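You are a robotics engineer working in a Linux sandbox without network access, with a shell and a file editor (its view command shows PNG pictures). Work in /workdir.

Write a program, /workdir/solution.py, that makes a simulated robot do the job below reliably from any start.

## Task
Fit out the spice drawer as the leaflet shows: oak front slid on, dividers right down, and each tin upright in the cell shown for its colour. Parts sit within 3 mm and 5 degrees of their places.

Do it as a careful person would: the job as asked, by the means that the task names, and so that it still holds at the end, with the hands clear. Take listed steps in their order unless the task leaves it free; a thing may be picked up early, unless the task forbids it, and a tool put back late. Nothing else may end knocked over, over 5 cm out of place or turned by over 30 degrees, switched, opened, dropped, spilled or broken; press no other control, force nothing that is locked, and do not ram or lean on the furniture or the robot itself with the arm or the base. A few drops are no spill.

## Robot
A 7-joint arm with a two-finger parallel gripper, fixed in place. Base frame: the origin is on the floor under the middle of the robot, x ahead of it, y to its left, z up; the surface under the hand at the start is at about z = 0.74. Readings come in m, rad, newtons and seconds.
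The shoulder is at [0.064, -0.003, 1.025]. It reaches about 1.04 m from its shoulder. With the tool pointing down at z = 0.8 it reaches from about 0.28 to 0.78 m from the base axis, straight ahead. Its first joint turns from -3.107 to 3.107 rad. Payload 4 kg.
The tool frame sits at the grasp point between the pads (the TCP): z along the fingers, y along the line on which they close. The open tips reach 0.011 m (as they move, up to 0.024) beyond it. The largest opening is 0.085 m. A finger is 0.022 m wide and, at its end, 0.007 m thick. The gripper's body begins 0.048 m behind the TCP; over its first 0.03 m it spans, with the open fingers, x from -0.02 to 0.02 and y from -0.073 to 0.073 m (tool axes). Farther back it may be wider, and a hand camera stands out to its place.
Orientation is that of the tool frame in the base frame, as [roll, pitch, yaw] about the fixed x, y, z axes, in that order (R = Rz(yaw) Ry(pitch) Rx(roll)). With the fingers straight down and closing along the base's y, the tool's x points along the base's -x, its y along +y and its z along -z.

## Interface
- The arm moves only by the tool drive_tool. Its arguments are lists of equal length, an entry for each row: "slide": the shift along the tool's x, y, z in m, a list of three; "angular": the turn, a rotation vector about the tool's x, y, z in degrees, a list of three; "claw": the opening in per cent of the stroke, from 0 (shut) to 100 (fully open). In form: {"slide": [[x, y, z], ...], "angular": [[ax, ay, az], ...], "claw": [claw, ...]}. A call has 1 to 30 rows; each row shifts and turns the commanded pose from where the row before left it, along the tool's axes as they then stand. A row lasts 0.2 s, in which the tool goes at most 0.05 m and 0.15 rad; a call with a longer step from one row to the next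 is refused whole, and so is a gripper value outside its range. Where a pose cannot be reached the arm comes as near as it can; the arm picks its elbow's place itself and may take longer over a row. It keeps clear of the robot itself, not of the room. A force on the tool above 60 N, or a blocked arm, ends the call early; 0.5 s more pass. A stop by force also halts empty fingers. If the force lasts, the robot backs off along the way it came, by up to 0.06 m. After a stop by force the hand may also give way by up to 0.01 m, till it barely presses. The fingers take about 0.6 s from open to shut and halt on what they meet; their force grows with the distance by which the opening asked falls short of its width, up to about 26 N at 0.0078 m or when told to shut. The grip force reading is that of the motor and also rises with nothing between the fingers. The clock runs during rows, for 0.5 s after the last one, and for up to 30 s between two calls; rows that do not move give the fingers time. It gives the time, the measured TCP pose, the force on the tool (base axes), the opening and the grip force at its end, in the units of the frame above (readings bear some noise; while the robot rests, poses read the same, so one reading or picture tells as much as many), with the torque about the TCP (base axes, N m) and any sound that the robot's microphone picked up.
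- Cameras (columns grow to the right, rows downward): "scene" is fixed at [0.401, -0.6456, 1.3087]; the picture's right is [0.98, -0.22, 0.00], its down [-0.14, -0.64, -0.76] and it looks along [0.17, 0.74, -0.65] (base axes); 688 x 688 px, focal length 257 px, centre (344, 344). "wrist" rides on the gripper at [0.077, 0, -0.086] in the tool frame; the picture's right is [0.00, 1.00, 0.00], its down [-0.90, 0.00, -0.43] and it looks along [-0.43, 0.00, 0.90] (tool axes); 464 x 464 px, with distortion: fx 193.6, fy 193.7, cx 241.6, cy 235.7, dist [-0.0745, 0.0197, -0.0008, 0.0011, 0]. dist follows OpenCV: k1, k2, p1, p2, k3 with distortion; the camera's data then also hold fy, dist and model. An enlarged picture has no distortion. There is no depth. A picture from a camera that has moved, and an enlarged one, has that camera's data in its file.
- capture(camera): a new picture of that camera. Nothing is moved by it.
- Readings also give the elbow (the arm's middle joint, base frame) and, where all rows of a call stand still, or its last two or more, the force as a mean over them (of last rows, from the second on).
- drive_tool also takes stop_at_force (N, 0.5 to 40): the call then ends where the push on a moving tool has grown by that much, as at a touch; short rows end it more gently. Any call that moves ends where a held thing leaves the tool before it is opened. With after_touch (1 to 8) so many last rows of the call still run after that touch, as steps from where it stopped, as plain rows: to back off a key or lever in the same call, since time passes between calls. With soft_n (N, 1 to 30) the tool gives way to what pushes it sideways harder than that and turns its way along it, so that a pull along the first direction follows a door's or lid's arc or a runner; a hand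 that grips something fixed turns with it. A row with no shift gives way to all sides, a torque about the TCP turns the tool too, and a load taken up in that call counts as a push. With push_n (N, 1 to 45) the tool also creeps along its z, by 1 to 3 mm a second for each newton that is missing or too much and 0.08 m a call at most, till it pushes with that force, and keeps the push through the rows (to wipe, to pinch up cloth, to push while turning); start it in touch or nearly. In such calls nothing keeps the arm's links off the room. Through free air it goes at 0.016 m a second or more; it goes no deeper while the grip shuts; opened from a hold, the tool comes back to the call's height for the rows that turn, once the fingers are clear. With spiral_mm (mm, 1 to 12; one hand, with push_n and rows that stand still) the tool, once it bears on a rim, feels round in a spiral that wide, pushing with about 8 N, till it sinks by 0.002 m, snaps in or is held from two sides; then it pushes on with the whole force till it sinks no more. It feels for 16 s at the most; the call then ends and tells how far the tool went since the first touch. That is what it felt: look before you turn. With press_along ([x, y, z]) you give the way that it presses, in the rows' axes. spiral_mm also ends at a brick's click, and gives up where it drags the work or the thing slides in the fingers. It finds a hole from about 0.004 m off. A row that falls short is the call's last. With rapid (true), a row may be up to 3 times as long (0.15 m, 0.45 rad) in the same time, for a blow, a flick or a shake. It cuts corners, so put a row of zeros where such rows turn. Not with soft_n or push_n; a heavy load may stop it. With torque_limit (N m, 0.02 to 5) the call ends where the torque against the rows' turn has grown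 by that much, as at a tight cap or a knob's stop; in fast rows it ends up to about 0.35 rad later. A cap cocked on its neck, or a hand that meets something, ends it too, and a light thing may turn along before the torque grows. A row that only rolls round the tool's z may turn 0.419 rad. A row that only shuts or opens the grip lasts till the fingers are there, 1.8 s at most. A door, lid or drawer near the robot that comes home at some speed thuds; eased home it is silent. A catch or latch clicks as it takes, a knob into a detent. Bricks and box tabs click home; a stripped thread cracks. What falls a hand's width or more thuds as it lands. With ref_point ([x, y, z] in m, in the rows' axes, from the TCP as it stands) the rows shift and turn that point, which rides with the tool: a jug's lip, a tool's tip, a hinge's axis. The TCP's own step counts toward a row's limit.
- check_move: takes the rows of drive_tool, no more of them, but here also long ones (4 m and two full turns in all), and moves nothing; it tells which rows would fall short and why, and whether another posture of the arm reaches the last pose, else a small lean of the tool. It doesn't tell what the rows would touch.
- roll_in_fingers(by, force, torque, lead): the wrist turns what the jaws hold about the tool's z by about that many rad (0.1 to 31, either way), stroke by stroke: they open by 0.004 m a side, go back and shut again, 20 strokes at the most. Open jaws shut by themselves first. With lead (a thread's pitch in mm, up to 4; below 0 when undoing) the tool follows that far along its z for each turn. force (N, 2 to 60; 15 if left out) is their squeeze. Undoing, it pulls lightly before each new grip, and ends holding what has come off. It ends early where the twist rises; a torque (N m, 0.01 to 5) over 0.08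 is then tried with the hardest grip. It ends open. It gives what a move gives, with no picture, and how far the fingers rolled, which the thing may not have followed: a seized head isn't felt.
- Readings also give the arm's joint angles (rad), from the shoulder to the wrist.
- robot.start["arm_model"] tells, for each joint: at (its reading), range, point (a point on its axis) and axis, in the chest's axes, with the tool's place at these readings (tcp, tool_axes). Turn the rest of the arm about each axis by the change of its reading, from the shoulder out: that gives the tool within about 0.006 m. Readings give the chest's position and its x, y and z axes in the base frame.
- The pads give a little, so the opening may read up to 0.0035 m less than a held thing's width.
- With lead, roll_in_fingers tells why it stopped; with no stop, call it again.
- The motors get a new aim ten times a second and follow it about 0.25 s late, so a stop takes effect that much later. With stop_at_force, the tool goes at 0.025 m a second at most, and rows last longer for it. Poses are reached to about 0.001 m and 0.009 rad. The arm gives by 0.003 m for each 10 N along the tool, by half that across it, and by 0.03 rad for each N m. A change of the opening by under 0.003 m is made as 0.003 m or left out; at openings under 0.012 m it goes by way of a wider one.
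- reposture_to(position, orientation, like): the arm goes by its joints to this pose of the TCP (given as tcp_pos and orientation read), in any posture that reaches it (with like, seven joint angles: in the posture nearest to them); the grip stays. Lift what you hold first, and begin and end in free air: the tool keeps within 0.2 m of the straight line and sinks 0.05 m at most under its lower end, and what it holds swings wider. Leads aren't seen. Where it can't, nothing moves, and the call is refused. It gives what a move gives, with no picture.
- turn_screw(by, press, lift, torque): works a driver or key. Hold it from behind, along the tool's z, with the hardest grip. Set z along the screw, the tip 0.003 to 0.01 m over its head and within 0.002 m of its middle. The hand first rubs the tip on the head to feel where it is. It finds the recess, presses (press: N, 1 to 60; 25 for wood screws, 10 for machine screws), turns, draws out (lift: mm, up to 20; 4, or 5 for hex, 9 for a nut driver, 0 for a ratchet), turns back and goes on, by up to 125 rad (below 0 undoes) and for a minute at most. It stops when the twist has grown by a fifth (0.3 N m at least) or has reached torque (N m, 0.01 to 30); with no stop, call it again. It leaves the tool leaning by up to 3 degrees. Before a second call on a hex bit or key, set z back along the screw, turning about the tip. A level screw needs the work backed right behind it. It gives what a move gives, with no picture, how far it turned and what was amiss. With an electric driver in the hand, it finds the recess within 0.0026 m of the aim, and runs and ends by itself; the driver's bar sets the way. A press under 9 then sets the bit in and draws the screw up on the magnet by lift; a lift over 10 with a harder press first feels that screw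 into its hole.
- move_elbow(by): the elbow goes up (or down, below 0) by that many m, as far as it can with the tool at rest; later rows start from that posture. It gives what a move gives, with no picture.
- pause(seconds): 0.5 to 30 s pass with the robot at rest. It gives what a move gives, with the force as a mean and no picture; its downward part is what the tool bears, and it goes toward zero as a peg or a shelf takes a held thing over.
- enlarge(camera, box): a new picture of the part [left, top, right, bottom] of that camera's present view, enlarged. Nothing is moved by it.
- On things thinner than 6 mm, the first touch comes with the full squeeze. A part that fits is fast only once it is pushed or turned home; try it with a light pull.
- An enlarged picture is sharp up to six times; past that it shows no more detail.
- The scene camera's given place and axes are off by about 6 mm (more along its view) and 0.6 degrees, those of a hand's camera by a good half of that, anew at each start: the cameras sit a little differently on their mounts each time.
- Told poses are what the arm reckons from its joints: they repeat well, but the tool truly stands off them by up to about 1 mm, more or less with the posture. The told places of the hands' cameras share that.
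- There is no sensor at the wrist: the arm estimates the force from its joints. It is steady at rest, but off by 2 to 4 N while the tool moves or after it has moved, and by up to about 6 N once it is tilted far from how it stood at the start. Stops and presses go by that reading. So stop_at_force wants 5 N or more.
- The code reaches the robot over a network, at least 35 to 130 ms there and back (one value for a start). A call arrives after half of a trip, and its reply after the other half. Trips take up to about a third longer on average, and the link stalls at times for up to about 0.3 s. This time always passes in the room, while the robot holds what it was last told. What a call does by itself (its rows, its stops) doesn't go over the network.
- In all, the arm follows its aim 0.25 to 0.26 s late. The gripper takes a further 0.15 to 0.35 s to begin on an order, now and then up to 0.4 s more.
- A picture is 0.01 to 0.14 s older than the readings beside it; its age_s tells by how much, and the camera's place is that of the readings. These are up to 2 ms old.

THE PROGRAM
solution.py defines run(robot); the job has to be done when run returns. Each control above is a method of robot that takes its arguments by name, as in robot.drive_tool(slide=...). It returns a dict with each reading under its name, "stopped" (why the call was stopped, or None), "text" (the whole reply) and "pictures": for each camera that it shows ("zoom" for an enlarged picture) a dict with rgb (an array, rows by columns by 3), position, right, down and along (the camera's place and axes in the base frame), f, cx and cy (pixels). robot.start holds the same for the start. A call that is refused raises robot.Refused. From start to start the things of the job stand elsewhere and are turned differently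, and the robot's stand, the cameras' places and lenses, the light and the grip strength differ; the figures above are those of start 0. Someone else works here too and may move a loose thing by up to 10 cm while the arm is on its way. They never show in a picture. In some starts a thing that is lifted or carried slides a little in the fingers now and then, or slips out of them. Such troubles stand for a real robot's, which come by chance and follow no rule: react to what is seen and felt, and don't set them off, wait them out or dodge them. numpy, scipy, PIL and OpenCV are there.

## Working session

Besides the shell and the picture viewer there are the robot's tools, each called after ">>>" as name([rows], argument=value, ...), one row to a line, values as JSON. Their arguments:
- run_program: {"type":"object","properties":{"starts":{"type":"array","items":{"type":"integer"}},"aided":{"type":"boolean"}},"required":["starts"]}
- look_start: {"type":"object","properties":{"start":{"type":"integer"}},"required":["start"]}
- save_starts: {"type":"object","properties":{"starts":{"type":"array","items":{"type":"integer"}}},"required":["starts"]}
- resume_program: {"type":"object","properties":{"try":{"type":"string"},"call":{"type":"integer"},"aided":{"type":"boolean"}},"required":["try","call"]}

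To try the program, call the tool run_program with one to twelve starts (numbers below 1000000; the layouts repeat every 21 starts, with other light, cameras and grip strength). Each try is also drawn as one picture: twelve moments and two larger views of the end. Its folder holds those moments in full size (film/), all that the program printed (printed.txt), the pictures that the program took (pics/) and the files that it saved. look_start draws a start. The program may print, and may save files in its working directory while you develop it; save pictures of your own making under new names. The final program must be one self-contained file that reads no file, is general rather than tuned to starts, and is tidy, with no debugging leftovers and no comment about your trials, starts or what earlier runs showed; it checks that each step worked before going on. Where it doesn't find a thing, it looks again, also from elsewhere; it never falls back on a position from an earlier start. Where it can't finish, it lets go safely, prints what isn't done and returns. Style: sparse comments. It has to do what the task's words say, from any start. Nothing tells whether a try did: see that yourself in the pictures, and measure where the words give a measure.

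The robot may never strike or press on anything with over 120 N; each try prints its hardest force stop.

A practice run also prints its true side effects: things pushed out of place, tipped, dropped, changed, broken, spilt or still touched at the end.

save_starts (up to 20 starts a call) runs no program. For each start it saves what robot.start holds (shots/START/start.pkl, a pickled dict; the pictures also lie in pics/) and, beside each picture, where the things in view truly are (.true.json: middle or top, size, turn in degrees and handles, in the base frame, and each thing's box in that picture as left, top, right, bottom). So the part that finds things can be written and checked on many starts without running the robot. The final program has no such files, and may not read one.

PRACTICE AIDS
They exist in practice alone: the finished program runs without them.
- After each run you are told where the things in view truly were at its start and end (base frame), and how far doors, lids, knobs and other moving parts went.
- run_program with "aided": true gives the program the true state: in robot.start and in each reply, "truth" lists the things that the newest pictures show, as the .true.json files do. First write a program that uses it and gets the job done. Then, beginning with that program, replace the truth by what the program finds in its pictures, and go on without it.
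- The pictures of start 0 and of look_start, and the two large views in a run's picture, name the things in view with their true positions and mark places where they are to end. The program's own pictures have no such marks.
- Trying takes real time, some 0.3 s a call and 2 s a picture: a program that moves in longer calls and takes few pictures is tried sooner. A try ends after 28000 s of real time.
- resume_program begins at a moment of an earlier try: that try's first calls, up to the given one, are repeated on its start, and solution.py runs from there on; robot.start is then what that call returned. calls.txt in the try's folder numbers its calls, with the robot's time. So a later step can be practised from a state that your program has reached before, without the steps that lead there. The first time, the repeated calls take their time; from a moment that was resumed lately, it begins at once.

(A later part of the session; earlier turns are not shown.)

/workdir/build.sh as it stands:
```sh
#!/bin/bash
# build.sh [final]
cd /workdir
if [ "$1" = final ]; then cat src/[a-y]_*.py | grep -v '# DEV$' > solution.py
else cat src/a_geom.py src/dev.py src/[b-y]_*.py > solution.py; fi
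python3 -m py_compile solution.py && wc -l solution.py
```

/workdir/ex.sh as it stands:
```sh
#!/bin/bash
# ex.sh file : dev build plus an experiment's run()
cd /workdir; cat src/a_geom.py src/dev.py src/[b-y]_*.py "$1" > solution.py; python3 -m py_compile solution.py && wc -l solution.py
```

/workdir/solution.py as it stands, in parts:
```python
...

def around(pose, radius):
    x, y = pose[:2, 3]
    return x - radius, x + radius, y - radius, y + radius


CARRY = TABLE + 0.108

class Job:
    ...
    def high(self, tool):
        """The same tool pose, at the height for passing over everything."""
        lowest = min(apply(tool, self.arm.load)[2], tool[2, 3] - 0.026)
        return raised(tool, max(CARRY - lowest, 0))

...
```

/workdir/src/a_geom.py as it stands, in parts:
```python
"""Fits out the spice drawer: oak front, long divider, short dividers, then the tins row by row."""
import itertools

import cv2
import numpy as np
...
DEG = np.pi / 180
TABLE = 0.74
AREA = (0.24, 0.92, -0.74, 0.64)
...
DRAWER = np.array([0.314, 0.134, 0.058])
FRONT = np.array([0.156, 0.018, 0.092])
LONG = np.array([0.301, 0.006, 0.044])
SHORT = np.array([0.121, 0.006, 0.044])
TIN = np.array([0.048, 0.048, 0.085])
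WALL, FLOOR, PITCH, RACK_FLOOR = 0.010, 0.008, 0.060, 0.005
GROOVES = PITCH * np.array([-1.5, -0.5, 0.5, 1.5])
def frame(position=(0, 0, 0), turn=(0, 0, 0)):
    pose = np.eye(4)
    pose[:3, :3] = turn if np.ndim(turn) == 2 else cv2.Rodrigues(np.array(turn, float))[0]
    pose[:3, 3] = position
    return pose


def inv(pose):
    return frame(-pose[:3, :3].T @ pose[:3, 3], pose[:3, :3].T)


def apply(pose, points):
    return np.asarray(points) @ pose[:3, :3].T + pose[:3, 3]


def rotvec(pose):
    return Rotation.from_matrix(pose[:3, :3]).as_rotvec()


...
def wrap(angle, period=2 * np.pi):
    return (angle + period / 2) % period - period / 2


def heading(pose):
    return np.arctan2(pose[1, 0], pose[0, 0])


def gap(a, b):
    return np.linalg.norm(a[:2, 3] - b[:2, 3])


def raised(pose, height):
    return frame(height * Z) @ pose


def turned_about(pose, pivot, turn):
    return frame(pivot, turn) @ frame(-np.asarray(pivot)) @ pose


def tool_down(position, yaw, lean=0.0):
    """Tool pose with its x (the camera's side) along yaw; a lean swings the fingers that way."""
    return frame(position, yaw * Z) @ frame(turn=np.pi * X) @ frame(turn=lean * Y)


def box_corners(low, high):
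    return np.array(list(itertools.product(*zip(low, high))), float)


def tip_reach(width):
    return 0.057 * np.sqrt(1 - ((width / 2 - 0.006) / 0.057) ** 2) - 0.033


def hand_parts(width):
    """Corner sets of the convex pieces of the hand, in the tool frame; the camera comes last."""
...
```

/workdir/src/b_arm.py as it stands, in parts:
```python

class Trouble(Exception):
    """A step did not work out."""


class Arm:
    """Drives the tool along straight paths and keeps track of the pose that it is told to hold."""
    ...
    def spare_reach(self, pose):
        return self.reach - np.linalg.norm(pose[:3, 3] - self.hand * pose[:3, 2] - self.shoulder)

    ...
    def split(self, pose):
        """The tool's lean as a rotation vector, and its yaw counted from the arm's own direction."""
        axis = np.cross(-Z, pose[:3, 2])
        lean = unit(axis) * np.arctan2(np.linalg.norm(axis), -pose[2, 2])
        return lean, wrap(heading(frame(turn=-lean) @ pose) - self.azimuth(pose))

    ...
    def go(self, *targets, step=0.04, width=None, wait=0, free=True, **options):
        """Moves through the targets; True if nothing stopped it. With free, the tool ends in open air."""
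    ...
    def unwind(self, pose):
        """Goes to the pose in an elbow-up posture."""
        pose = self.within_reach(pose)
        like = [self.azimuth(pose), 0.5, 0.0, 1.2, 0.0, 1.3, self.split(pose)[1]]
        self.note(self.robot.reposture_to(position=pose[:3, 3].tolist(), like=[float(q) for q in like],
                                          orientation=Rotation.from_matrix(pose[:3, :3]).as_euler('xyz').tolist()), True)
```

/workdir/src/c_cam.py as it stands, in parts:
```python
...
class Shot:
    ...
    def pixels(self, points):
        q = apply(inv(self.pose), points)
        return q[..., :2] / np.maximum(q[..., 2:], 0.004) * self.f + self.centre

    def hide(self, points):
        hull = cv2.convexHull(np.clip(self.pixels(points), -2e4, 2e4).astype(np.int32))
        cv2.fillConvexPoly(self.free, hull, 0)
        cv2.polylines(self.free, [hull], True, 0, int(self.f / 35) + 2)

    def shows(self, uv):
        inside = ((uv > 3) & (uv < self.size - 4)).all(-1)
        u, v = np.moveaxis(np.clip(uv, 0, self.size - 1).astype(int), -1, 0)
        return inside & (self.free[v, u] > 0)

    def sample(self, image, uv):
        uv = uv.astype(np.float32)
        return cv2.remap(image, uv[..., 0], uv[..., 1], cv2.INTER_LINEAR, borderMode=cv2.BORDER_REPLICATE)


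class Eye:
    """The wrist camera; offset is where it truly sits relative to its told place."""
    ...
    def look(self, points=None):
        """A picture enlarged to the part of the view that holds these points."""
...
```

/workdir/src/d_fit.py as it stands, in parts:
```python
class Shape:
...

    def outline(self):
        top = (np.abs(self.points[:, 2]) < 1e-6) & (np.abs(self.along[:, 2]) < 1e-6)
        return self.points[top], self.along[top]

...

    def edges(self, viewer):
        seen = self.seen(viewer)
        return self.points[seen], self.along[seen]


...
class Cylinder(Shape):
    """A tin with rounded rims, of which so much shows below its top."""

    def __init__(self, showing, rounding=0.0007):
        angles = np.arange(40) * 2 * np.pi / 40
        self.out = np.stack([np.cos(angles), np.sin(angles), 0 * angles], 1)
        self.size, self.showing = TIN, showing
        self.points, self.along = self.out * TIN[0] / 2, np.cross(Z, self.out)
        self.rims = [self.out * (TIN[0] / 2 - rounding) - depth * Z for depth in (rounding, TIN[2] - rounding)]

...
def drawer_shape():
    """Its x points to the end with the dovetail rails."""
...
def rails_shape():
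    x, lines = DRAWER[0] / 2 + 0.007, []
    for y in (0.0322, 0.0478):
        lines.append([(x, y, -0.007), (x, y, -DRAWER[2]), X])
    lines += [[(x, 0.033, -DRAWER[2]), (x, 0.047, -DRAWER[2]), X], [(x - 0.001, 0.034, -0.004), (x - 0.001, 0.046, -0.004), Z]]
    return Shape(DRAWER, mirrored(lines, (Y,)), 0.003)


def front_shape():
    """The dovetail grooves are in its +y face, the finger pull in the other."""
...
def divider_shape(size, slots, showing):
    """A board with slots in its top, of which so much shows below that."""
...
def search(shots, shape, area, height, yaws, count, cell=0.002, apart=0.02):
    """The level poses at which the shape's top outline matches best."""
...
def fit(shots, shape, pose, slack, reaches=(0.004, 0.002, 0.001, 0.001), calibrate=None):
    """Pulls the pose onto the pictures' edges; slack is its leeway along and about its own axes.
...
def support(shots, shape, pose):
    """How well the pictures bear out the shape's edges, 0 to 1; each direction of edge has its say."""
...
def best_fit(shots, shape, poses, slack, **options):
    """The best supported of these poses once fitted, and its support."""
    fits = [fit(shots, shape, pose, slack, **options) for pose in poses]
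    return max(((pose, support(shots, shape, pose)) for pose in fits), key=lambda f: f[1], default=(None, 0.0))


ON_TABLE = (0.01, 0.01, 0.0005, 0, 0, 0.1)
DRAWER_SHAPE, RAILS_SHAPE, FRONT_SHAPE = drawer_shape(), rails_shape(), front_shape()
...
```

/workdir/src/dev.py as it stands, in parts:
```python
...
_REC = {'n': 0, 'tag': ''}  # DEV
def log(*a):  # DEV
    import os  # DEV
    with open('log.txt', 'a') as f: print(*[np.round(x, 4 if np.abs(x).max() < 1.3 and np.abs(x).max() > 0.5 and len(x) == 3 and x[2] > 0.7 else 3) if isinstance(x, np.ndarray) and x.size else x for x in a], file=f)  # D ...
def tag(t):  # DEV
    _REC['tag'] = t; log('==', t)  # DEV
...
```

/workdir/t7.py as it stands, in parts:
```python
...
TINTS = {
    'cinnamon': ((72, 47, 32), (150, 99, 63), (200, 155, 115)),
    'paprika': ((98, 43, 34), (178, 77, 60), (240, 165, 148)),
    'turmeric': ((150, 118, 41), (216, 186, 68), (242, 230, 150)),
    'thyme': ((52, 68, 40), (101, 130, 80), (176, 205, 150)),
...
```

```bash
cd /workdir && python3 - <<'E'
s=open('src/d_fit.py').read()
s=s.replace("rounding=0.0007","rounding=0.0006")
a=s.index("ON_TABLE = ")
s=s[:a].rstrip()+"\n\n\n"
s=s.replace('''    def outline(self):
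        top =''','''    def hull(self):
        return self.corners()

    def outline(self):
        top =''')
s=s.replace('''    def edges(self, viewer):
        radius, distance''','''    def hull(self):
        return np.vstack([self.points, self.points - TIN[2] * Z])

    def edges(self, viewer):
        radius, distance''')
open('src/d_fit.py','w').write(s)
s=open('src/a_geom.py').read()
s=s.replace("import itertools\n","import itertools\nfrom collections import namedtuple\n")
s=s.replace('''def raised(pose''','''def around(pose, radius):
    x, y = pose[:2, 3]
    return x - radius, x + radius, y - radius, y + radius


def raised(pose''')
s=s.replace('''class Trouble(Exception):
    """A step did not work out."""
''','''@functools.lru_cache(None)
def hand_points(width):
    """Points all over the hand, in the tool frame."""
    points = []
    for part in hand_parts(width):
        for a, b in itertools.combinations(part[part[:, 2] > -0.12], 2):
            points.append(np.linspace(a, b, int(np.linalg.norm(b - a) / 0.012) + 2))
    return np.unique(np.round(np.vstack(points) / 0.002), axis=0) * 0.002


class Trouble(Exception):
    """A step did not work out."""


class Slipped(Trouble):
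    """The held part has left the fingers."""
''')
s=s.replace("import itertools\n","import functools\nimport itertools\n")
open('src/a_geom.py','w').write(s)
E
cat > src/e_parts.py <<'E'
ON_TABLE = (0.01, 0.01, 0.0005, 0, 0, 0.1)
DRAWER_SHAPE, RAILS_SHAPE = drawer_shape(), rails_shape()

# Shapes as they show when stored, in full and when seated; the top's height in store; the turns to
# search; the support in far views that needs no closer look.
Kind = namedtuple('Kind', 'name stored whole seated height yaws sure')
FRONT_KIND = Kind('oak front', *[front_shape()] * 3, TABLE + FRONT[2], np.arange(0, 360, 3) * DEG, 0.4)
LONG_KIND = Kind('long divider', *[divider_shape(LONG, GROOVES[2:], showing) for showing in (0.028, LONG[2], 0)],
                 TABLE + RACK_FLOOR + LONG[2], np.arange(0, 180, 1) * DEG, 0.47)
SHORT_KIND = Kind('short divider', *[divider_shape(SHORT, [], showing) for showing in (0.028, SHORT[2], 0)],
                  TABLE + RACK_FLOOR + SHORT[2], np.arange(0, 180, 2) * DEG, 0.58)
TIN_KIND = Kind('tin', Cylinder(TIN[2]), Cylinder(TIN[2]), Cylinder(0.03), TABLE + TIN[2], [0.0], 0.4)

# The leaflet's two rows, each from the rear to the front; a tin's colour in shade, daylight and sun.
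TINTS = {
    'cinnamon': ((72, 47, 32), (150, 99, 63), (200, 155, 115)),
    'paprika': ((98, 43, 34), (178, 77, 60), (240, 165, 148)),
    'turmeric': ((150, 118, 41), (216, 186, 68), (242, 230, 150)),
    'thyme': ((52, 68, 40), (101, 130, 80), (176, 205, 150)),
    'cloves': ((38, 36, 31), (72, 65, 55), (130, 122, 108)),

    'ginger': ((122, 68, 34), (204, 128, 60), (248, 190, 130)),
    'poppy seed': ((46, 54, 72), (82, 101, 136), (147, 178, 222)),
    'mace': ((122, 74, 67), (200, 137, 137), (244, 190, 195)),
    'nutmeg': ((145, 130, 110), (210, 203, 188), (238, 233, 224)),
    'juniper': ((82, 57, 78), (142, 102, 148), (226, 178, 220)),
}

# A part's place in the drawer, the height above it at which it enters, and the turns that fit as well.
Step = namedtuple('Step', 'name kind place entry turns tint')


def leaflet_steps():
    floor = FLOOR - DRAWER[2]
    front = frame(((DRAWER[0] + FRONT[1]) / 2 + 0.0003, 0, FRONT[2] - DRAWER[2]), np.pi / 2 * Z)
    steps = [Step('oak front', FRONT_KIND, front, 0.055, [0], None),
             Step('long divider', LONG_KIND, frame((0, 0, floor + LONG[2])), -floor, [0, 180], None)]
    for k, x in enumerate(GROOVES):
        place = frame((x, 0, floor + SHORT[2]), np.pi / 2 * Z)
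        steps.append(Step(f'short divider {k + 1}', SHORT_KIND, place, -floor, [0, 180], None))
    for k, spice in enumerate(TINTS):
        place = frame(((k % 5 - 2) * PITCH, (0.5 - k // 5) * PITCH, floor + TIN[2]))
        steps.append(Step(f'{spice} tin', TIN_KIND, place, TIN[2], [45, 135, -45, -135], k))
    return steps


def tint_votes(shot, pose):
    """For a tin's lid and wall, how badly each tint explains the pixels; the pixels' weight comes last."""
    knots = np.array([[np.multiply(tint[0], 0.6), *tint, (255, 255, 255)] for tint in TINTS.values()])
    share = np.linspace(0, 1, 8, endpoint=False)[:, None]
    ramps = (knots[:, :-1, None] * (1 - share) + knots[:, 1:, None] * share).reshape(len(TINTS), -1, 3)
    usual = np.repeat([0.1, 0.5, 0.3, 0.1], 8) / 8
    viewer, out, radius = apply(inv(pose), shot.pose[:3, 3]), TIN_KIND.whole.out, TIN[0] / 2
    facing = out[out @ viewer - radius > 0.2 * np.linalg.norm(viewer)]
    votes = np.zeros((2, len(TINTS) + 1))
    for row, rings in zip(votes, ([out * r for r in (0.014, 0.019)],
                                  [facing * radius - depth * Z for depth in (0.008, 0.014, 0.02, 0.026)])):
        uv = shot.pixels(apply(pose, np.vstack(rings)))
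        uv = uv[shot.shows(uv)]
        if len(uv):
            colours = shot.sample(shot.rgb, uv[None])[0]
            apart = ((np.log(colours + 25)[:, None, None] - np.log(ramps + 25)) ** 2).sum(-1)
            likely = (1 + apart / 0.0075) ** -3 @ usual
            weight = np.clip((255 - colours.min(1)) / 80, 0.02, 1)
            row[:] = *-weight @ np.log(likely / (likely.sum(1, keepdims=True) + 1e-3) + 0.02), weight.sum()
    return votes


class Part:
    def __init__(self, kind, pose, shape=None):
        self.kind, self.pose, self.shape = kind, pose, shape or kind.stored
        self.size, self.votes = self.shape.size, np.zeros((2, len(TINTS) + 1))

    def corners(self, margin=0.0):
        return apply(self.pose, self.shape.corners(margin))

    def hull(self):
        return apply(self.pose, self.shape.hull())

    def distance(self, points):
        q = np.abs(apply(inv(self.pose), points) + self.size[2] / 2 * Z)
        if self.kind is TIN_KIND:
            q = np.stack([np.hypot(q[..., 0], q[..., 1]), q[..., 2]], -1) - self.size[1:] / 2
        else:
            q = q - self.size / 2
        return np.linalg.norm(q.clip(0), axis=-1) + q.max(-1).clip(None, 0)

    def body(self):
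        """Points all through the part."""
        axes = [np.linspace(-half, half, int(half / 0.005) + 2) for half in self.size / 2]
        points = apply(self.pose, np.array(list(itertools.product(*axes))) - self.size[2] / 2 * Z)
        return points[self.distance(points) < 1e-4]

    def learn_tint(self, shots):
        self.votes += sum(tint_votes(shot, self.pose) for shot in shots)

    def tint_costs(self):
        return (self.votes[:, :-1] / (self.votes[:, -1:] + 10)).sum(0)


CARRY = TABLE + 0.11


class Scene:
    """Looks about and keeps track of the drawer, the loose parts and the steps that are done."""

    def __init__(self, robot):
        self.robot, self.arm = robot, Arm(robot)
        self.eye = Eye(robot, self.arm)
        self.todo, self.done = leaflet_steps(), []
        self.drawer, self.rack, self.loose, self.examined = None, None, [], []

    def seat(self, step):
        return Part(step.kind, self.drawer.pose @ step.place, step.kind.seated)

    def things(self):
        return self.loose + [self.drawer] + [self.seat(step) for step in self.done]

    def high(self, tool):
        """The same tool pose, at the height for passing over everything."""
        lowest = min(apply(tool, self.arm.load)[2], apply(tool, hand_points(0.0))[:, 2].min())
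        return raised(tool, max(CARRY - lowest, 0))

    def way_to(self, tool):
        here = self.arm.aim
        return [self.high(here)] * int(self.high(here)[2, 3] - here[2, 3] > 0.002) + [self.high(tool)]

    def view_from(self, camera, yaw, lean=0.0):
        pose = tool_down((0, 0, 0), yaw, lean)
        return frame(camera - apply(pose, self.eye.mount[:3, 3])) @ pose

    def survey(self, shift=0.0):
        arm, shots = self.arm, []
        ys = np.array([-0.5, -0.2, 0.1, 0.4]) + shift
        ys = ys[::-1] if arm.pose[1, 3] > 0 else ys
        arm.go(self.high(arm.aim), width=0.085, wait=1)
        for x, y in [(0.47 - abs(shift), y) for y in ys] + [(0.66 - abs(shift), y * 0.9) for y in ys[::-1]]:
            pose = self.view_from(np.array([x, y, TABLE + 0.44]), 0.0, 12 * DEG)
            if shots:
                arm.go(pose)
            else:
                arm.go(raised(arm.aim, max(TABLE + 0.3 - arm.aim[2, 3], 0)))
                arm.unwind(pose)
            tag('survey')  # DEV
            shots.append(self.eye.look(apply(arm.pose @ self.eye.mount, [[-0.75, -1.15, 1], [0.75, 0.3, 1]])))
        return shots

    def look_round(self, part, margin=0.03):
        """Close pictures of a part from three sides."""
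        shots = []
        for yaw in self.arm.azimuth(part.pose) + np.array([-110, 0, 110]) * DEG:
            camera = np.array([*part.pose[:2, 3] + 0.1 * np.array([np.cos(yaw), np.sin(yaw)]), TABLE + 0.26])
            self.arm.go(*self.way_to(self.view_from(camera, yaw)), width=0.085)
            tag('round ' + part.kind.name)  # DEV
            shots.append(self.eye.look(part.corners(margin)))
        return shots

    def hide_seated(self, shots):
        for shot, step in itertools.product(shots, self.done):
            if step.kind is TIN_KIND or step.kind is FRONT_KIND:
                shot.hide(self.seat(step).hull())
        return shots

    def find_drawer(self, shots):
        """Finds the drawer; the first time, its close views also calibrate the camera."""
        height, known = TABLE + DRAWER[2], self.drawer
        area = around(known.pose, 0.13) if known else AREA
        poses = search(shots, DRAWER_SHAPE, area, height, np.arange(0, 180, 2) * DEG, 4, cell=0.003)
        pose, score = best_fit(shots, DRAWER_SHAPE, poses + ([known.pose] if known else []), ON_TABLE)
        log('drawer far', pose[:3, 3], round(score, 2))  # DEV
        if known and gap(pose, known.pose) < 0.003 and abs(wrap(heading(pose) - heading(known.pose), np.pi)) < DEG:
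            return
        if score < 0.15:
            raise Trouble('the drawer is not to be seen')
        pose = pose @ frame(turn=np.pi * Z * (pose[0, 1] < 0))
        close, alone = [], []
        for x, y, z, yaw in ((-0.07, 0.03, 0.2, 90), (-0.15, 0, 0.17, 180), (0.07, 0.03, 0.2, 90), (0.19, 0, 0.17, 0)):
            self.arm.go(self.view_from(apply(pose, [x, y, z]), heading(pose) + yaw * DEG))
            tag('drawer')  # DEV
            in_view = box_corners((max(x - 0.17, -0.17), -0.075, 0), (min(x + 0.17, 0.17), 0.075, 0))
            close.append(self.eye.look(apply(pose, in_view)))
        for shot in close:
            yaws = heading(pose) + np.array([-1, 0, 1]) * DEG
            guesses = search([shot], DRAWER_SHAPE, around(pose, 0.025), height, yaws, 4, cell=0.0015, apart=0.005)
            alone.append(best_fit([shot], DRAWER_SHAPE, guesses + [pose], (0.01, 0.01, 0.005, 0.01, 0.01, 0.03))[0])
        alone += [fit([shot], DRAWER_SHAPE, pose, ON_TABLE) for shot in shots]
        pose = fit(close + shots, DRAWER_SHAPE, pose, (0.01, 0.01, 0.0005, 0, 0, 0.05), (0.001, 0.002, 0.001, 0.001),
                   None if self.done else alone)
        log('drawer', pose[:3, 3], heading(pose) / DEG, [round(support([s], DRAWER_SHAPE, pose), 2) for s in close], 'cal', self.eye.offset[:3, 3] * 1e3, rotvec(self.eye.offset) / DEG)  # DEV
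        if support(close, DRAWER_SHAPE, pose) < (0.2 if self.done else 0.4):
            raise Trouble('the drawer is not to be made out')
        ends = [pose, pose @ frame(turn=np.pi * Z)]
        rank = (lambda end: end[:3, 0] @ known.pose[:3, 0]) if self.done else (lambda end: support(close, RAILS_SHAPE, end))
        self.drawer = Part(None, max(ends, key=rank), DRAWER_SHAPE)

    def missing(self, kind):
        return sum(step.kind is kind for step in self.todo) - sum(part.kind is kind for part in self.loose)

    def is_free(self, part):
        """Whether the part's middle lies clear of all that is known already."""
        middle = apply(part.pose, np.outer([-0.25, 0, 0.25], X) * part.size - 0.004 * Z)
        return all(thing.distance(middle).min() > 0.002 for thing in self.things())

    def find(self, shots, kind, area):
        """Adds the missing parts of a kind that stand as they are stored."""
        poses = search(shots, kind.stored, area, kind.height, kind.yaws, self.missing(kind) + 8)
        parts = [Part(kind, fit(shots, kind.stored, pose, ON_TABLE)) for pose in poses]
        scores = [support(shots, kind.stored, part.pose) for part in parts]
        log('find', kind.name, np.round(scores, 2))  # DEV
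        spare = 3
        for k in np.argsort(np.arange(len(parts)) * 0.02 - scores):
            part, score, seen = parts[k], scores[k], shots
            if self.missing(kind) and spare and score > kind.sure / 2.5 and self.is_free(part):
                if score < kind.sure:
                    close = self.look_round(part)
                    part.pose, score = best_fit(close, kind.stored, [part.pose], ON_TABLE)
                    seen = shots + close
                    log('closer', kind.name, part.pose[:3, 3], round(scores[k], 2), round(score, 2))  # DEV
                if score < 0.7 * kind.sure:
                    spare -= 1
                    continue
                if kind is TIN_KIND:
                    part.learn_tint(seen)
                self.loose.append(part)

    def take_stock(self):
        """Finds the drawer and all that is still to go in, looking again from elsewhere for what is missing."""
        self.loose, shots = [], []
        for shift in (0.0, -0.12):
            shots += self.survey(shift)
            self.find_drawer(shots)
            for kind in (TIN_KIND, FRONT_KIND, LONG_KIND, SHORT_KIND):
                if self.missing(kind):
                    self.find(shots, kind, around(self.rack, 0.25) if kind is SHORT_KIND and self.rack is not None else AREA)
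                self.rack = next((part.pose for part in self.loose if part.kind is LONG_KIND), self.rack)
            if not any(self.missing(step.kind) for step in self.todo):
                break
        for p in self.loose: log('  part', p.kind.name, p.pose[:3, 3], round(heading(p.pose) / DEG, 1), list(TINTS)[p.tint_costs().argmin()] if p.kind is TIN_KIND else '')  # DEV

    def notice(self, shot, pose):
        """Checks that no tin stands near the pose that wasn't there before."""
        shape = TIN_KIND.stored
        for guess in search([shot], shape, around(pose, 0.12), TIN_KIND.height, [0.0], 4):
            tin = Part(TIN_KIND, fit([shot], shape, guess, ON_TABLE))
            if (support([shot], shape, tin.pose) > 0.33 and self.is_free(tin)
                    and all(gap(tin.pose, other) > 0.01 for other in self.examined)):
                self.examined.append(tin.pose)
                log('noticed', tin.pose[:3, 3], support([shot], shape, tin.pose))  # DEV
                raise Trouble('a tin has been moved')

    def choose(self, step):
        """The loose part that the step needs; tins are told apart by the best match of all their colours."""
        parts = [part for part in self.loose if part.kind is step.kind]
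        if step.kind is not TIN_KIND or not parts:
            return parts[0] if parts else None
        tints, looked = [other.tint for other in self.todo if other.kind is TIN_KIND], []
        column = tints.index(step.tint)
        while True:
            # Spare rows stand for tins that were not found.
            costs = np.array([part.tint_costs()[tints] for part in parts] + [[5.0] * len(tints)] * self.missing(TIN_KIND))
            rows, columns = linear_sum_assignment(costs)
            best, total = rows[columns == column][0], costs[rows, columns].sum()
            costs[best, column] = 1e3
            rows, columns = linear_sum_assignment(costs)
            doubtful = [k for k in (best, rows[columns == column][0]) if k < len(parts) and k not in looked]
            log('choose', step.name, 'margin', round(costs[rows, columns].sum() - total, 1))  # DEV
            if costs[rows, columns].sum() - total > 3.5 or not doubtful:
                return parts[best] if best < len(parts) else None
            looked.append(doubtful[0])
            parts[doubtful[0]].learn_tint(self.look_round(parts[doubtful[0]], 0.0))


E
cat > src/f_job.py <<'E'
class Job(Scene):
    """Handles the parts; held is the pose of the part in the hand, in the tool frame."""

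    part = held = None

    def clearance(self, points, skip):
        """How far the points stay from the table, the leaflet at its back and the things; and from which thing."""
        room = [(min(points[:, 2].min() - TABLE, (0.85 + 0.5 * (points[:, 2] - TABLE) - points[:, 0]).min()), None)]
        room += [(thing.distance(points).min(), thing) for thing in self.things()
                 if thing is not skip and thing.distance(points[:1])[0] < 0.25]
        return min(room, key=lambda r: r[0])

    def grasps(self, part):
        """Ways to take the part: cost, tool pose, the part's pose in the tool, opening on the way in."""
        reach = tip_reach(part.size[1])
        if part.kind is TIN_KIND:
            azimuth = self.arm.azimuth(part.pose) - heading(part.pose)
            bases = [(part.pose @ frame(turn=(azimuth + a * DEG) * Z), 0.0, abs(a) / 300) for a in range(-120, 121, 15)]
            depth, openings = 0.027, (0.072, 0.062)
        elif part.kind is FRONT_KIND:
            bases = [(part.pose, x, abs(x) * 20) for x in (0, -0.015, 0.015)]
            depth, openings = 0.030, (0.046, 0.036)
        else:
            bases = [(part.pose @ frame(turn=a * Z), 0.0, 0.0) for a in (0, np.pi)]
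            depth, openings = (0.02 if part.kind is SHORT_KIND else 0.027), (0.022,)
        for base, x, cost in bases:
            inward = np.sign(apply(inv(base), self.arm.shoulder)[1])
            for lean in np.array([0, 8, -8, 16, -16, 24, -24]) * DEG:
                pad = np.array([x, 0, 0.01 - depth + 0.011 * abs(np.sin(lean))])
                hold = tool_down(pad, 0.0, lean) @ frame((0.01 - reach) * Z)
                for tilt in np.arange(0, 20, 1.0) * DEG:
                    tool = base @ turned_about(hold, pad, -inward * tilt * X)
                    if self.arm.spare_reach(raised(tool, 0.015)) > 0:
                        for k, opening in enumerate(openings):
                            yield cost + abs(lean) + 5 * tilt + 0.2 * k, tool, inv(hold), opening
                        break

    def plan_grasp(self, part):
        best = None
        for cost, tool, held, opening in sorted(self.grasps(part), key=lambda grasp: grasp[0]):
            if best and cost > best.cost:
                break
            room, nearest = self.clearance(apply(tool, hand_points(opening)), part)
            cost += 100 * max(0.014 - room, 0) + 1000 * max(0.004 - room, 0)
            if not best or cost < best.cost:
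                best = Grasp(cost, tool, held, opening, nearest if room < 0.002 else None)
        if not best:
            raise Trouble(f'the {part.kind.name} is out of reach')
        log('grasp', part.kind.name, round(best.cost, 2), best.tool[:3, 3], 'yaw', round(heading(best.tool) / DEG), 'lean', self.arm.split(best.tool)[0] / DEG, best.opening)  # DEV
        return best

    def move(self, *tools, **options):
        """Moves the tool and checks that what it holds is still there; False if it met something."""
        arm, part = self.arm, self.part
        done = arm.go(*tools, **options)
        if part and (arm.width < part.size[1] - 0.0035 or 'left the tool' in (arm.stopped or '')):
            self.part, arm.load = None, np.zeros(3)
            part.pose = arm.pose @ self.held
            raise Slipped(f'the {part.kind.name} slipped out of the fingers')
        if not done and 'stop_at_force' not in options:
            raise Trouble('the arm did not get where it was sent')
        return done

    def carry(self, *poses, **options):
        """Moves the held part through these poses of its own."""
        return self.move(*[pose @ inv(self.held) for pose in poses], **options)

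    def travel(self, tool, **options):
        self.move(*self.way_to(tool), **options)

    def pick(self, part):
        arm, name = self.arm, part.kind.name
        self.travel(self.plan_grasp(part).tool, width=0.07)
        tag('pre ' + name)  # DEV
        shot = self.eye.look(part.corners(0.05))
        guesses = search([shot], part.shape, around(part.pose, 0.015), part.pose[2, 3], [heading(part.pose)], 2, apart=0.004)
        guesses = [frame(guess[:3, 3], part.pose[:3, :3]) for guess in guesses]
        pose, score = best_fit([shot], part.shape, [part.pose] + guesses, ON_TABLE)
        log('pre', pose[:3, 3], 'moved', (pose[:3, 3] - part.pose[:3, 3]) * 1e3, round(wrap(heading(pose) - heading(part.pose)) / DEG, 2), 'support', round(score, 2))  # DEV
        if score < 0.25:
            raise Trouble(f'the {name} is no longer where it was')
        part.pose = pose
        self.notice(shot, pose)
        grasp = self.plan_grasp(part)
        self.move(self.high(grasp.tool), width=grasp.opening, wait=2)
        if not self.move(raised(grasp.tool, 0.04), grasp.tool, stop_at_force=8):
            raise Trouble(f'something is in the way of the {name}')
        arm.go(width=0.0, wait=7, free=False)
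        if not -0.0035 < arm.width - part.size[1] < 0.003:
            raise Trouble(f'the fingers missed the {name}')
        self.part = part
        self.note_hold(raised(grasp.held, (inv(arm.pose) @ grasp.tool)[2, 3]))
        self.move(raised(arm.aim, 0.02), step=0.006)
        self.move(self.high(arm.aim), step=0.02)
        self.measure_hold()

    def note_hold(self, held):
        self.held, self.arm.load = held, apply(held, -self.part.size[2] * Z)

    def measure_hold(self, also=np.zeros((0, 3))):
        """Sees how the part sits in the fingers; gives the picture, with the part masked out."""
        arm, kind = self.arm, self.part.kind
        top = apply(arm.pose @ self.held, kind.whole.outline()[0])
        top = top[apply(inv(arm.pose), top)[:, 0] > -0.03]
        foot = apply(arm.pose @ self.held, kind.whole.hull()) if kind is TIN_KIND else top + 0.008 * arm.pose[:3, 0]
        tag('held ' + kind.name)  # DEV
        _REC['held'] = self.held.copy()  # DEV
        shot = self.eye.look(np.vstack([top, foot, also]))
        expected = shot.tool @ self.held
        slack = (0.005, 0.0005, 0.003 if kind is TIN_KIND else 0.0003, 0.002, 0.002, 0.005)
        pose, score = best_fit([shot], kind.whole, [expected], slack)
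        slid, better = best_fit([shot], kind.whole, [raised(expected, -0.004 * k) for k in range(1, 6)], slack)
        if better > 1.3 * score:
            pose, score = slid, better
        d = inv(expected) @ pose; log('hold', d[:3, 3] * 1e3, rotvec(d) / DEG, round(score, 2), round(better, 2))  # DEV
        self.note_hold(inv(shot.tool) @ pose)
        shot.hide(apply(pose, kind.whole.hull()))
        return shot

    def follow_drawer(self, shot):
        drawer = fit(self.hide_seated([shot]), DRAWER_SHAPE, self.drawer.pose, (0.003, 0.003, 0, 0, 0, 0.01))
        score = support([shot], DRAWER_SHAPE, drawer)
        d = inv(self.drawer.pose) @ drawer; log('drawer now', d[:3, 3] * 1e3, rotvec(d) / DEG, round(score, 2))  # DEV
        if score < 0.15:
            raise Trouble('the drawer is no longer where it was')
        self.drawer.pose = drawer

    def lower(self, pose, force):
        """Lowers the held part till it bears on something; gives how far above the pose that is."""
        self.carry(raised(pose, -0.004), step=0.004, stop_at_force=force, free=False)
        left = (self.arm.pose @ self.held)[2, 3] - pose[2, 3]
        log('lower left', round(left * 1e3, 1))  # DEV
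        return left

    def release(self):
        arm = self.arm
        arm.go(width=self.part.size[1] + 0.014, wait=6, free=False)
        self.part, arm.load = None, np.zeros(3)
        self.move(arm.aim @ frame(-0.035 * Z), step=0.012)

    def set_down(self, pose):
        part = self.part
        self.travel(pose @ inv(self.held))
        self.lower(raised(pose, -0.015), 8)
        part.pose = self.arm.pose @ self.held
        self.release()

    def free_spot(self, near):
        """The place on the table nearest to a pose that has room for a tin and the hand."""
        xs, ys = np.meshgrid(np.arange(0.38, 0.62, 0.02), self.drawer.pose[1, 3] + np.arange(-0.34, 0.34, 0.02))
        spots = np.c_[xs.ravel(), ys.ravel(), np.full(xs.size, TABLE + 0.02)]
        things = [thing for thing in self.things() + [self.seat(step) for step in self.todo] if thing is not self.part]
        room = np.min([thing.distance(spots) for thing in things], axis=0)
        return spots[np.argmax(np.minimum(room, 0.11) - 0.1 * np.linalg.norm(spots - near[:3, 3], axis=1))] * [1, 1, 0]

    def make_room(self, step, part):
        """Puts aside any tin that stands in the way of the fingers or in the part's place."""
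        place = self.seat(step).body()
        blocker = self.plan_grasp(part).blocker
        for tin in self.loose:
            if tin.kind is TIN_KIND and tin is not part and (tin is blocker or tin.distance(place).min() < 0.004):
                self.pick(tin)
                self.set_down(frame(self.free_spot(tin.pose) + TIN_KIND.height * Z, heading(self.arm.aim @ self.held) * Z))

    def level(self, place):
        """Presses the held part onto something flat, which sets it straight in the fingers."""
        arm, size = self.arm, self.part.size
        if self.part.kind is FRONT_KIND:
            rest = self.drawer.pose @ frame(0.02 * X) @ place
        else:
            rests = [self.drawer.pose @ frame((0, side * (DRAWER[1] - WALL) / 2, size[2]), a * Z)
                     for side in (1, -1) for a in (0, np.pi)]
            rest = min(rests, key=lambda r: abs(arm.split(r @ inv(self.held))[1]) + np.linalg.norm(r[:2, 3]))
        self.travel(rest @ inv(self.held))
        left = self.lower(raised(rest, -0.008), 16) - 0.008
        self.note_hold(inv(arm.pose) @ raised(arm.pose @ self.held, -left))
        log('level', round(left * 1e3, 1))  # DEV

    def weave_in(self, seat, entry):
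        """Starts a part into its grooves, weaving about as it sinks so that both sides find their way."""
        rows = np.arange(1, 41)
        weave = np.c_[np.sin(rows * np.pi / 5), np.sin(rows * np.pi / 2)] * 0.0012
        poses = [seat @ frame((*xy, entry - depth)) for xy, depth in zip(weave, np.linspace(-0.0005, 0.005, 40))]
        return self.carry(raised(seat, entry + 0.002), *poses, stop_at_force=14, free=False)

    def look_at_place(self, seat):
        """Looks from beside it whether the place of the held part is clear."""
        tool = self.high(self.drawer.pose @ frame(-0.07 * X) @ inv(self.drawer.pose) @ seat @ inv(self.held))
        self.travel(tool @ frame(-0.06 * X))
        tag('place')  # DEV
        shot = self.eye.look(apply(seat, self.part.shape.corners(0.05)))
        shot.hide(apply(shot.tool @ self.held, self.part.shape.hull()))
        self.notice(shot, seat)

    def insert(self, step):
        arm, kind = self.arm, step.kind
        places = [step.place @ frame(turn=a * DEG * Z) for a in step.turns]
        place = min(places, key=lambda p: abs(arm.split(self.drawer.pose @ p @ inv(self.held))[1]))
        if kind is FRONT_KIND:
            self.look_at_place(self.drawer.pose @ place)
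        for _ in range(6):
            seat = self.drawer.pose @ place
            self.travel(seat @ inv(self.held))
            self.carry(raised(seat, step.entry + 0.015), step=0.015, stop_at_force=8)
            self.follow_drawer(self.measure_hold(apply(seat, box_corners((-0.03, -0.07, 0), (0.03, 0.07, 0)))))
            seat = self.drawer.pose @ place
            if kind is TIN_KIND or self.weave_in(seat, step.entry):
                # The fingers on a short divider have to stop above the long one.
                end, allowed = (0.027, 0.0) if kind is SHORT_KIND else (0.0, 0.012)
                if self.lower(raised(seat, end), 10) < allowed:
                    self.loose.remove(self.part)
                    return self.release()
            log('RETRY', step.name)  # DEV
            self.move(self.high(arm.aim), step=0.01)
            if kind is not TIN_KIND:
                self.level(place)
        raise Trouble(f'the {step.name} does not go in')

    def press(self, step):
        """Pushes on the top of a part with the shut fingers; gives how far above its place it stays."""
        arm, seat = self.arm, self.seat(step).pose
        yaw = heading(arm.aim) - wrap(heading(arm.aim) - heading(seat), np.pi)
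        tool = raised(tool_down(seat[:3, 3], yaw), tip_reach(0))
        self.move(raised(tool, max(0.03, arm.aim[2, 3] - tool[2, 3])), width=0.0, wait=4)
        self.move(raised(tool, -0.005), step=0.005, stop_at_force=10, free=False)
        left = arm.pose[2, 3] - tool[2, 3]
        log('press left', round(left * 1e3, 1))  # DEV
        self.move(raised(arm.aim, 0.02))
        return left

    def inspect(self, step):
        """Looks straight down on a part's place; gives how far off it sits, or None if it isn't there."""
        seat, shape = self.seat(step), step.kind.seated
        yaw = np.clip(self.arm.split(self.arm.aim)[1], -100 * DEG, 100 * DEG) + self.arm.azimuth(seat.pose)
        beside = 0.04 * seat.pose[:3, 1] * -1 * (step.kind is FRONT_KIND)
        self.travel(self.view_from(seat.pose[:3, 3] + beside + 0.17 * Z, yaw), width=0.07)
        tag('after ' + step.name)  # DEV
        shot = self.eye.look(apply(seat.pose, box_corners((-0.09, -0.08, 0), (0.09, 0.08, 0))))
        pose, score = best_fit([shot], shape, [seat.pose], (0.003, 0.003, 0, 0, 0, 0.01))
        if step.kind is TIN_KIND or step.kind is FRONT_KIND:
            shot.hide(apply(pose, shape.hull()))
        self.follow_drawer(shot)
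        off = (pose - self.seat(step).pose)[:2, 3]
        log('inspect', step.name, off * 1e3, round(score, 2))  # DEV
        return off if score > 0.2 else None

    def centre(self, step, off):
        """Shuts the fingers on a tin along the diagonal of its cell that it is off by, which centres it."""
        arm, seat = self.arm, self.seat(step).pose
        tools = [seat @ tool_down((0, 0, tip_reach(TIN[0]) - 0.027), a * DEG) for a in step.turns]
        tool = max(tools, key=lambda t: abs(t[:2, 1] @ off) - 1e-5 * abs(arm.split(t)[1]))
        self.travel(tool, width=0.064)
        if self.move(tool, stop_at_force=8):
            arm.go(width=0.0, wait=6, free=False)
            arm.go(width=0.062, wait=6, free=False)
        self.move(raised(arm.aim, 0.035), step=0.012)

    def settle(self, step):
        """Brings a part that is in its place right home, and checks that."""
        for _ in range(3):
            down = step.kind is TIN_KIND or self.press(step) < 0.0028
            off = self.inspect(step)
            if off is None:
                break
            if down and np.linalg.norm(off) < (0.0015 if step.kind is TIN_KIND else 0.0025):
                return
            if step.kind is TIN_KIND:
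                self.centre(step, off)
            else:
                self.travel(tool_down(self.seat(step).pose[:3, 3], heading(self.arm.aim)))
        if step.kind is not TIN_KIND or off is None or np.linalg.norm(off) > 0.0028:
            raise Trouble(f'the {step.name} is not in its place')

    def fit_part(self, step):
        part = self.choose(step)
        if not part:
            raise Trouble(f'the {step.name} is not to be found')
        self.make_room(step, part)
        self.pick(part)
        try:
            self.insert(step)
        except Slipped:
            if gap(part.pose, self.seat(step).pose) > 0.01:
                raise
            self.loose.remove(part)
            self.arm.go(self.high(self.arm.aim))
        self.settle(step)

    def let_go(self):
        """Puts what the hand holds back where it came from, and lifts the hand clear."""
        arm = self.arm
        try:
            if self.part:
                self.set_down(frame(self.part.pose[:3, 3], heading(self.arm.aim @ self.held) * Z) if self.part.kind is TIN_KIND
                              else min((self.part.pose @ frame(turn=a * Z) for a in (0, np.pi)),
                                       key=lambda pose: abs(arm.split(pose @ inv(self.held))[1])))
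        except Trouble:
            self.part, arm.load = None, np.zeros(3)
        arm.go(width=min(arm.width + 0.014, 0.085), wait=5, free=False)
        arm.go(self.high(arm.aim), step=0.02, wait=1)

    def run(self):
        known, failures = False, 0
        while self.todo and failures < 6:
            try:
                if not known:
                    self.take_stock()
                    known = True
                self.fit_part(self.todo[0])
                self.done.append(self.todo.pop(0))
                failures = 0
            except (Trouble, self.robot.Refused) as trouble:
                print(f'{self.todo[0].name}: {trouble}')
                log('TROUBLE', round(self.arm.t, 1), trouble)  # DEV
                known, failures = False, failures + 1
                self.let_go()
        self.arm.go(self.high(self.arm.aim), raised(self.high(self.arm.aim), 0.08))
        print('Not done: ' + ', '.join(step.name for step in self.todo) if self.todo else 'The drawer is fitted out.')


def run(robot):
    Job(robot).run()
E
python3 - <<'E'
s=open('/workdir/src/e_parts.py').read()
s=s.replace("\n\ndef leaflet_steps","Grasp = namedtuple('Grasp', 'cost tool held opening blocker')\n\n\ndef leaflet_steps",1)
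open('/workdir/src/e_parts.py','w').write(s)
E
./build.sh && python3 -c "import solution"
```

```text
1157 solution.py
```

>>> run_program(starts=[1,4,3], aided=false)

```text
start 1: the program crashed; ended at 0 s after 0 calls; force stops 0; side effects: none; picture: runs/015_start1/film.png
truly, at the start (base frame, m): oak drawer front middle [0.721, -0.293, 0.786], turned -35.0 degrees; long divider middle [0.786, 0.022, 0.767], turned -95.0 degrees; short divider middle [0.703, -0.046, 0.767], turned -95.0 degrees; short divider middle [0.718, 0.105, 0.767], turned -95.0 degrees; short divider middle [0.741, -0.05, 0.767], turned -95.0 degrees; short divider middle [0.755, 0.102, 0.767], turned -95.0 degrees; cinnamon tin middle [0.639, 0.317, 0.782], turned -157.0 degrees; paprika tin middle [0.412, 0.111, 0.782], turned 94.0 degrees; turmeric tin middle [0.403, -0.364, 0.782], turned -152.0 degrees; thyme tin middle [0.698, 0.233, 0.782], turned -60.0 degrees; cloves tin middle [0.517, 0.221, 0.782], turned -60.0 degrees; ginger tin middle [0.703, -0.161, 0.782], turned -151.0 degrees; poppy seeds tin middle [0.768, 0.318, 0.782], turned -139.0 degrees; mace tin middle [0.613, 0.213, 0.782], turned -81.0 degrees; nutmeg tin middle [0.551, -0.28, 0.782], turned -40.0 degrees; juniper tin middle [0.44, -0.218, 0.782], turned -62.0 degrees
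truly, at the end (base frame, m): oak drawer front middle [0.721, -0.293, 0.786], turned -35.0 degrees; long divider middle [0.786, 0.022, 0.767], turned -95.0 degrees; short divider middle [0.703, -0.046, 0.767], turned -95.0 degrees; short divider middle [0.718, 0.105, 0.767], turned -95.0 degrees; short divider middle [0.741, -0.05, 0.767], turned -95.0 degrees; short divider middle [0.755, 0.102, 0.767], turned -95.0 degrees; cinnamon tin middle [0.639, 0.317, 0.782], turned -157.0 degrees; paprika tin middle [0.412, 0.111, 0.782], turned 94.0 degrees; turmeric tin middle [0.403, -0.364, 0.782], turned -152.0 degrees; thyme tin middle [0.698, 0.233, 0.782], turned -60.0 degrees; cloves tin middle [0.517, 0.221, 0.782], turned -60.0 degrees; ginger tin middle [0.703, -0.161, 0.782], turned -151.0 degrees; poppy seeds tin middle [0.768, 0.318, 0.782], turned -139.0 degrees; mace tin middle [0.613, 0.213, 0.782], turned -81.0 degrees; nutmeg tin middle [0.551, -0.28, 0.782], turned -40.0 degrees; juniper tin middle [0.44, -0.218, 0.782], turned -62.0 degrees
Traceback (most recent call last):
  File "solution.py", line 1157, in run
    Job(robot).run()
    ~~~~~~~~~~~~~~^^
  File "solution.py", line 1142, in run
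    self.take_stock()
    ~~~~~~~~~~~~~~~^^
  File "solution.py", line 793, in take_stock
    shots += self.survey(shift)
             ~~~~~~~~~~~^^^^^^^
  File "solution.py", line 699, in survey
    arm.go(self.high(arm.aim), width=0.085, wait=1)
           ~~~~~~~~~^^^^^^^^^
  File "solution.py", line 684, in high
    lowest = min(apply(tool, self.arm.load)[2], apply(tool, hand_points(0.0))[:, 2].min())
                                                            ^^^^^^^^^^^
NameError: name 'hand_points' is not defined. Did you mean: 'hand_parts'?

start 4: the program crashed; ended at 0 s after 0 calls; force stops 0; side effects: none; picture: runs/015_start4/film.png
truly, at the start (base frame, m): oak drawer front middle [0.739, -0.37, 0.786], turned -16.0 degrees; long divider middle [0.768, -0.081, 0.767], turned -91.0 degrees; short divider middle [0.691, -0.156, 0.767], turned -91.0 degrees; short divider middle [0.693, -0.004, 0.767], turned -91.0 degrees; short divider middle [0.729, -0.157, 0.767], turned -91.0 degrees; short divider middle [0.731, -0.005, 0.767], turned -91.0 degrees; cinnamon tin middle [0.687, 0.218, 0.782], turned -113.0 degrees; paprika tin middle [0.571, 0.102, 0.782], turned -134.0 degrees; turmeric tin middle [0.494, -0.435, 0.782], turned 55.0 degrees; thyme tin middle [0.753, 0.119, 0.782], turned -48.0 degrees; cloves tin middle [0.601, 0.215, 0.782], turned -58.0 degrees; ginger tin middle [0.631, -0.339, 0.782], turned -132.0 degrees; poppy seeds tin middle [0.767, 0.205, 0.782], turned -15.0 degrees; mace tin middle [0.667, 0.129, 0.782], turned -70.0 degrees; nutmeg tin middle [0.595, -0.436, 0.782], turned -50.0 degrees; juniper tin middle [0.504, -0.352, 0.782], turned -145.0 degrees
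truly, at the end (base frame, m): oak drawer front middle [0.739, -0.37, 0.786], turned -16.0 degrees; long divider middle [0.768, -0.081, 0.767], turned -91.0 degrees; short divider middle [0.691, -0.156, 0.767], turned -91.0 degrees; short divider middle [0.693, -0.004, 0.767], turned -91.0 degrees; short divider middle [0.729, -0.157, 0.767], turned -91.0 degrees; short divider middle [0.731, -0.005, 0.767], turned -91.0 degrees; cinnamon tin middle [0.687, 0.218, 0.782], turned -113.0 degrees; paprika tin middle [0.571, 0.102, 0.782], turned -134.0 degrees; turmeric tin middle [0.494, -0.435, 0.782], turned 55.0 degrees; thyme tin middle [0.753, 0.119, 0.782], turned -48.0 degrees; cloves tin middle [0.601, 0.215, 0.782], turned -58.0 degrees; ginger tin middle [0.631, -0.339, 0.782], turned -132.0 degrees; poppy seeds tin middle [0.767, 0.205, 0.782], turned -15.0 degrees; mace tin middle [0.667, 0.129, 0.782], turned -70.0 degrees; nutmeg tin middle [0.595, -0.436, 0.782], turned -50.0 degrees; juniper tin middle [0.504, -0.352, 0.782], turned -145.0 degrees
Traceback (most recent call last):
  File "solution.py", line 1157, in run
    Job(robot).run()
    ~~~~~~~~~~~~~~^^
  File "solution.py", line 1142, in run
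    self.take_stock()
    ~~~~~~~~~~~~~~~^^
  File "solution.py", line 793, in take_stock
    shots += self.survey(shift)
             ~~~~~~~~~~~^^^^^^^
  File "solution.py", line 699, in survey
    arm.go(self.high(arm.aim), width=0.085, wait=1)
           ~~~~~~~~~^^^^^^^^^
  File "solution.py", line 684, in high
    lowest = min(apply(tool, self.arm.load)[2], apply(tool, hand_points(0.0))[:, 2].min())
                                                            ^^^^^^^^^^^
NameError: name 'hand_points' is not defined. Did you mean: 'hand_parts'?

start 3: the program crashed; ended at 0 s after 0 calls; force stops 0; side effects: none; picture: runs/015_start3/film.png
truly, at the start (base frame, m): oak drawer front middle [0.753, -0.296, 0.786], turned 37.0 degrees; long divider middle [0.766, 0.046, 0.767], turned -94.0 degrees; short divider middle [0.685, -0.025, 0.767], turned -94.0 degrees; short divider middle [0.695, 0.127, 0.767], turned -94.0 degrees; short divider middle [0.723, -0.027, 0.767], turned -94.0 degrees; short divider middle [0.733, 0.125, 0.767], turned -94.0 degrees; cinnamon tin middle [0.608, 0.315, 0.782], turned -124.0 degrees; paprika tin middle [0.538, 0.207, 0.782], turned -90.0 degrees; turmeric tin middle [0.429, -0.255, 0.782], turned -84.0 degrees; thyme tin middle [0.702, 0.233, 0.782], turned -74.0 degrees; cloves tin middle [0.464, 0.339, 0.782], turned -37.0 degrees; ginger tin middle [0.615, -0.239, 0.782], turned -102.0 degrees; poppy seeds tin middle [0.684, 0.316, 0.782], turned -94.0 degrees; mace tin middle [0.624, 0.22, 0.782], turned -92.0 degrees; nutmeg tin middle [0.603, -0.366, 0.782], turned -94.0 degrees; juniper tin middle [0.509, -0.293, 0.782], turned -33.0 degrees
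truly, at the end (base frame, m): oak drawer front middle [0.753, -0.296, 0.786], turned 37.0 degrees; long divider middle [0.766, 0.046, 0.767], turned -94.0 degrees; short divider middle [0.685, -0.025, 0.767], turned -94.0 degrees; short divider middle [0.695, 0.127, 0.767], turned -94.0 degrees; short divider middle [0.723, -0.027, 0.767], turned -94.0 degrees; short divider middle [0.733, 0.125, 0.767], turned -94.0 degrees; cinnamon tin middle [0.608, 0.315, 0.782], turned -124.0 degrees; paprika tin middle [0.538, 0.207, 0.782], turned -90.0 degrees; turmeric tin middle [0.429, -0.255, 0.782], turned -84.0 degrees; thyme tin middle [0.702, 0.233, 0.782], turned -74.0 degrees; cloves tin middle [0.464, 0.339, 0.782], turned -37.0 degrees; ginger tin middle [0.615, -0.239, 0.782], turned -102.0 degrees; poppy seeds tin middle [0.684, 0.316, 0.782], turned -94.0 degrees; mace tin middle [0.624, 0.22, 0.782], turned -92.0 degrees; nutmeg tin middle [0.603, -0.366, 0.782], turned -94.0 degrees; juniper tin middle [0.509, -0.293, 0.782], turned -33.0 degrees
Traceback (most recent call last):
  File "solution.py", line 1157, in run
    Job(robot).run()
    ~~~~~~~~~~~~~~^^
  File "solution.py", line 1142, in run
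    self.take_stock()
    ~~~~~~~~~~~~~~~^^
  File "solution.py", line 793, in take_stock
    shots += self.survey(shift)
             ~~~~~~~~~~~^^^^^^^
  File "solution.py", line 699, in survey
    arm.go(self.high(arm.aim), width=0.085, wait=1)
           ~~~~~~~~~^^^^^^^^^
  File "solution.py", line 684, in high
    lowest = min(apply(tool, self.arm.load)[2], apply(tool, hand_points(0.0))[:, 2].min())
                                                            ^^^^^^^^^^^
NameError: name 'hand_points' is not defined. Did you mean: 'hand_parts'?
```

```bash
cd /workdir && grep -n "class Trouble" src/*.py; python3 - <<'E'
s=open('src/a_geom.py').read()
s=s.rstrip()+'''


@functools.lru_cache(None)
def hand_points(width):
    """Points all over the hand, in the tool frame."""
    points = []
    for part in hand_parts(width):
        for a, b in itertools.combinations(part[part[:, 2] > -0.12], 2):
            points.append(np.linspace(a, b, int(np.linalg.norm(b - a) / 0.012) + 2))
    return np.unique(np.round(np.vstack(points) / 0.002), axis=0) * 0.002


'''
open('src/a_geom.py','w').write(s)
s=open('src/b_arm.py').read()
s=s.replace('''    """A step did not work out."""
''','''    """A step did not work out."""


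class Slipped(Trouble):
    """The held part has left the fingers."""
''').lstrip('\n')
open('src/b_arm.py','w').write(s)
E
cat > chk.py <<'E'
import ast,builtins,symtable,re
src=open('solution.py').read(); top=symtable.symtable(src,'s','exec')
G={s.get_name() for s in top.get_symbols() if s.is_assigned() or s.is_imported() or s.is_namespace()}|set(dir(builtins))
used=set()
def walk(t):
    for s in t.get_symbols():
        if s.is_global() and s.is_referenced():
            used.add(s.get_name())
            if s.get_name() not in G: print('UNDEFINED',s.get_name(),'in',t.get_name())
    for c in t.get_children(): walk(c)
walk(top)
T=ast.parse(src); defs={n.name for n in ast.walk(T) if isinstance(n,ast.FunctionDef)}
stores={n.attr for n in ast.walk(T) if isinstance(n,ast.Attribute) and isinstance(n.ctx,ast.Store)}|{'part','held'}
loads={n.attr for n in ast.walk(T) if isinstance(n,ast.Attribute)}|{n.id for n in ast.walk(T) if isinstance(n,ast.Name) and isinstance(n.ctx,ast.Load)}
for n in ast.walk(T):
    if isinstance(n,ast.Attribute) and isinstance(n.value,ast.Name) and n.value.id in('self','arm') and n.attr not in defs|stores: print('NO ATTR',n.attr,n.lineno)
print('unused:',sorted(d for d in defs-loads if not d.startswith('__') and d!='run'))
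E
sed -i 's/&& wc -l solution.py/\&\& wc -l solution.py \&\& python3 chk.py/' build.sh ex.sh; ./build.sh
```

```text
src/b_arm.py:3:class Trouble(Exception):
1171 solution.py
unused: ['grip']
```

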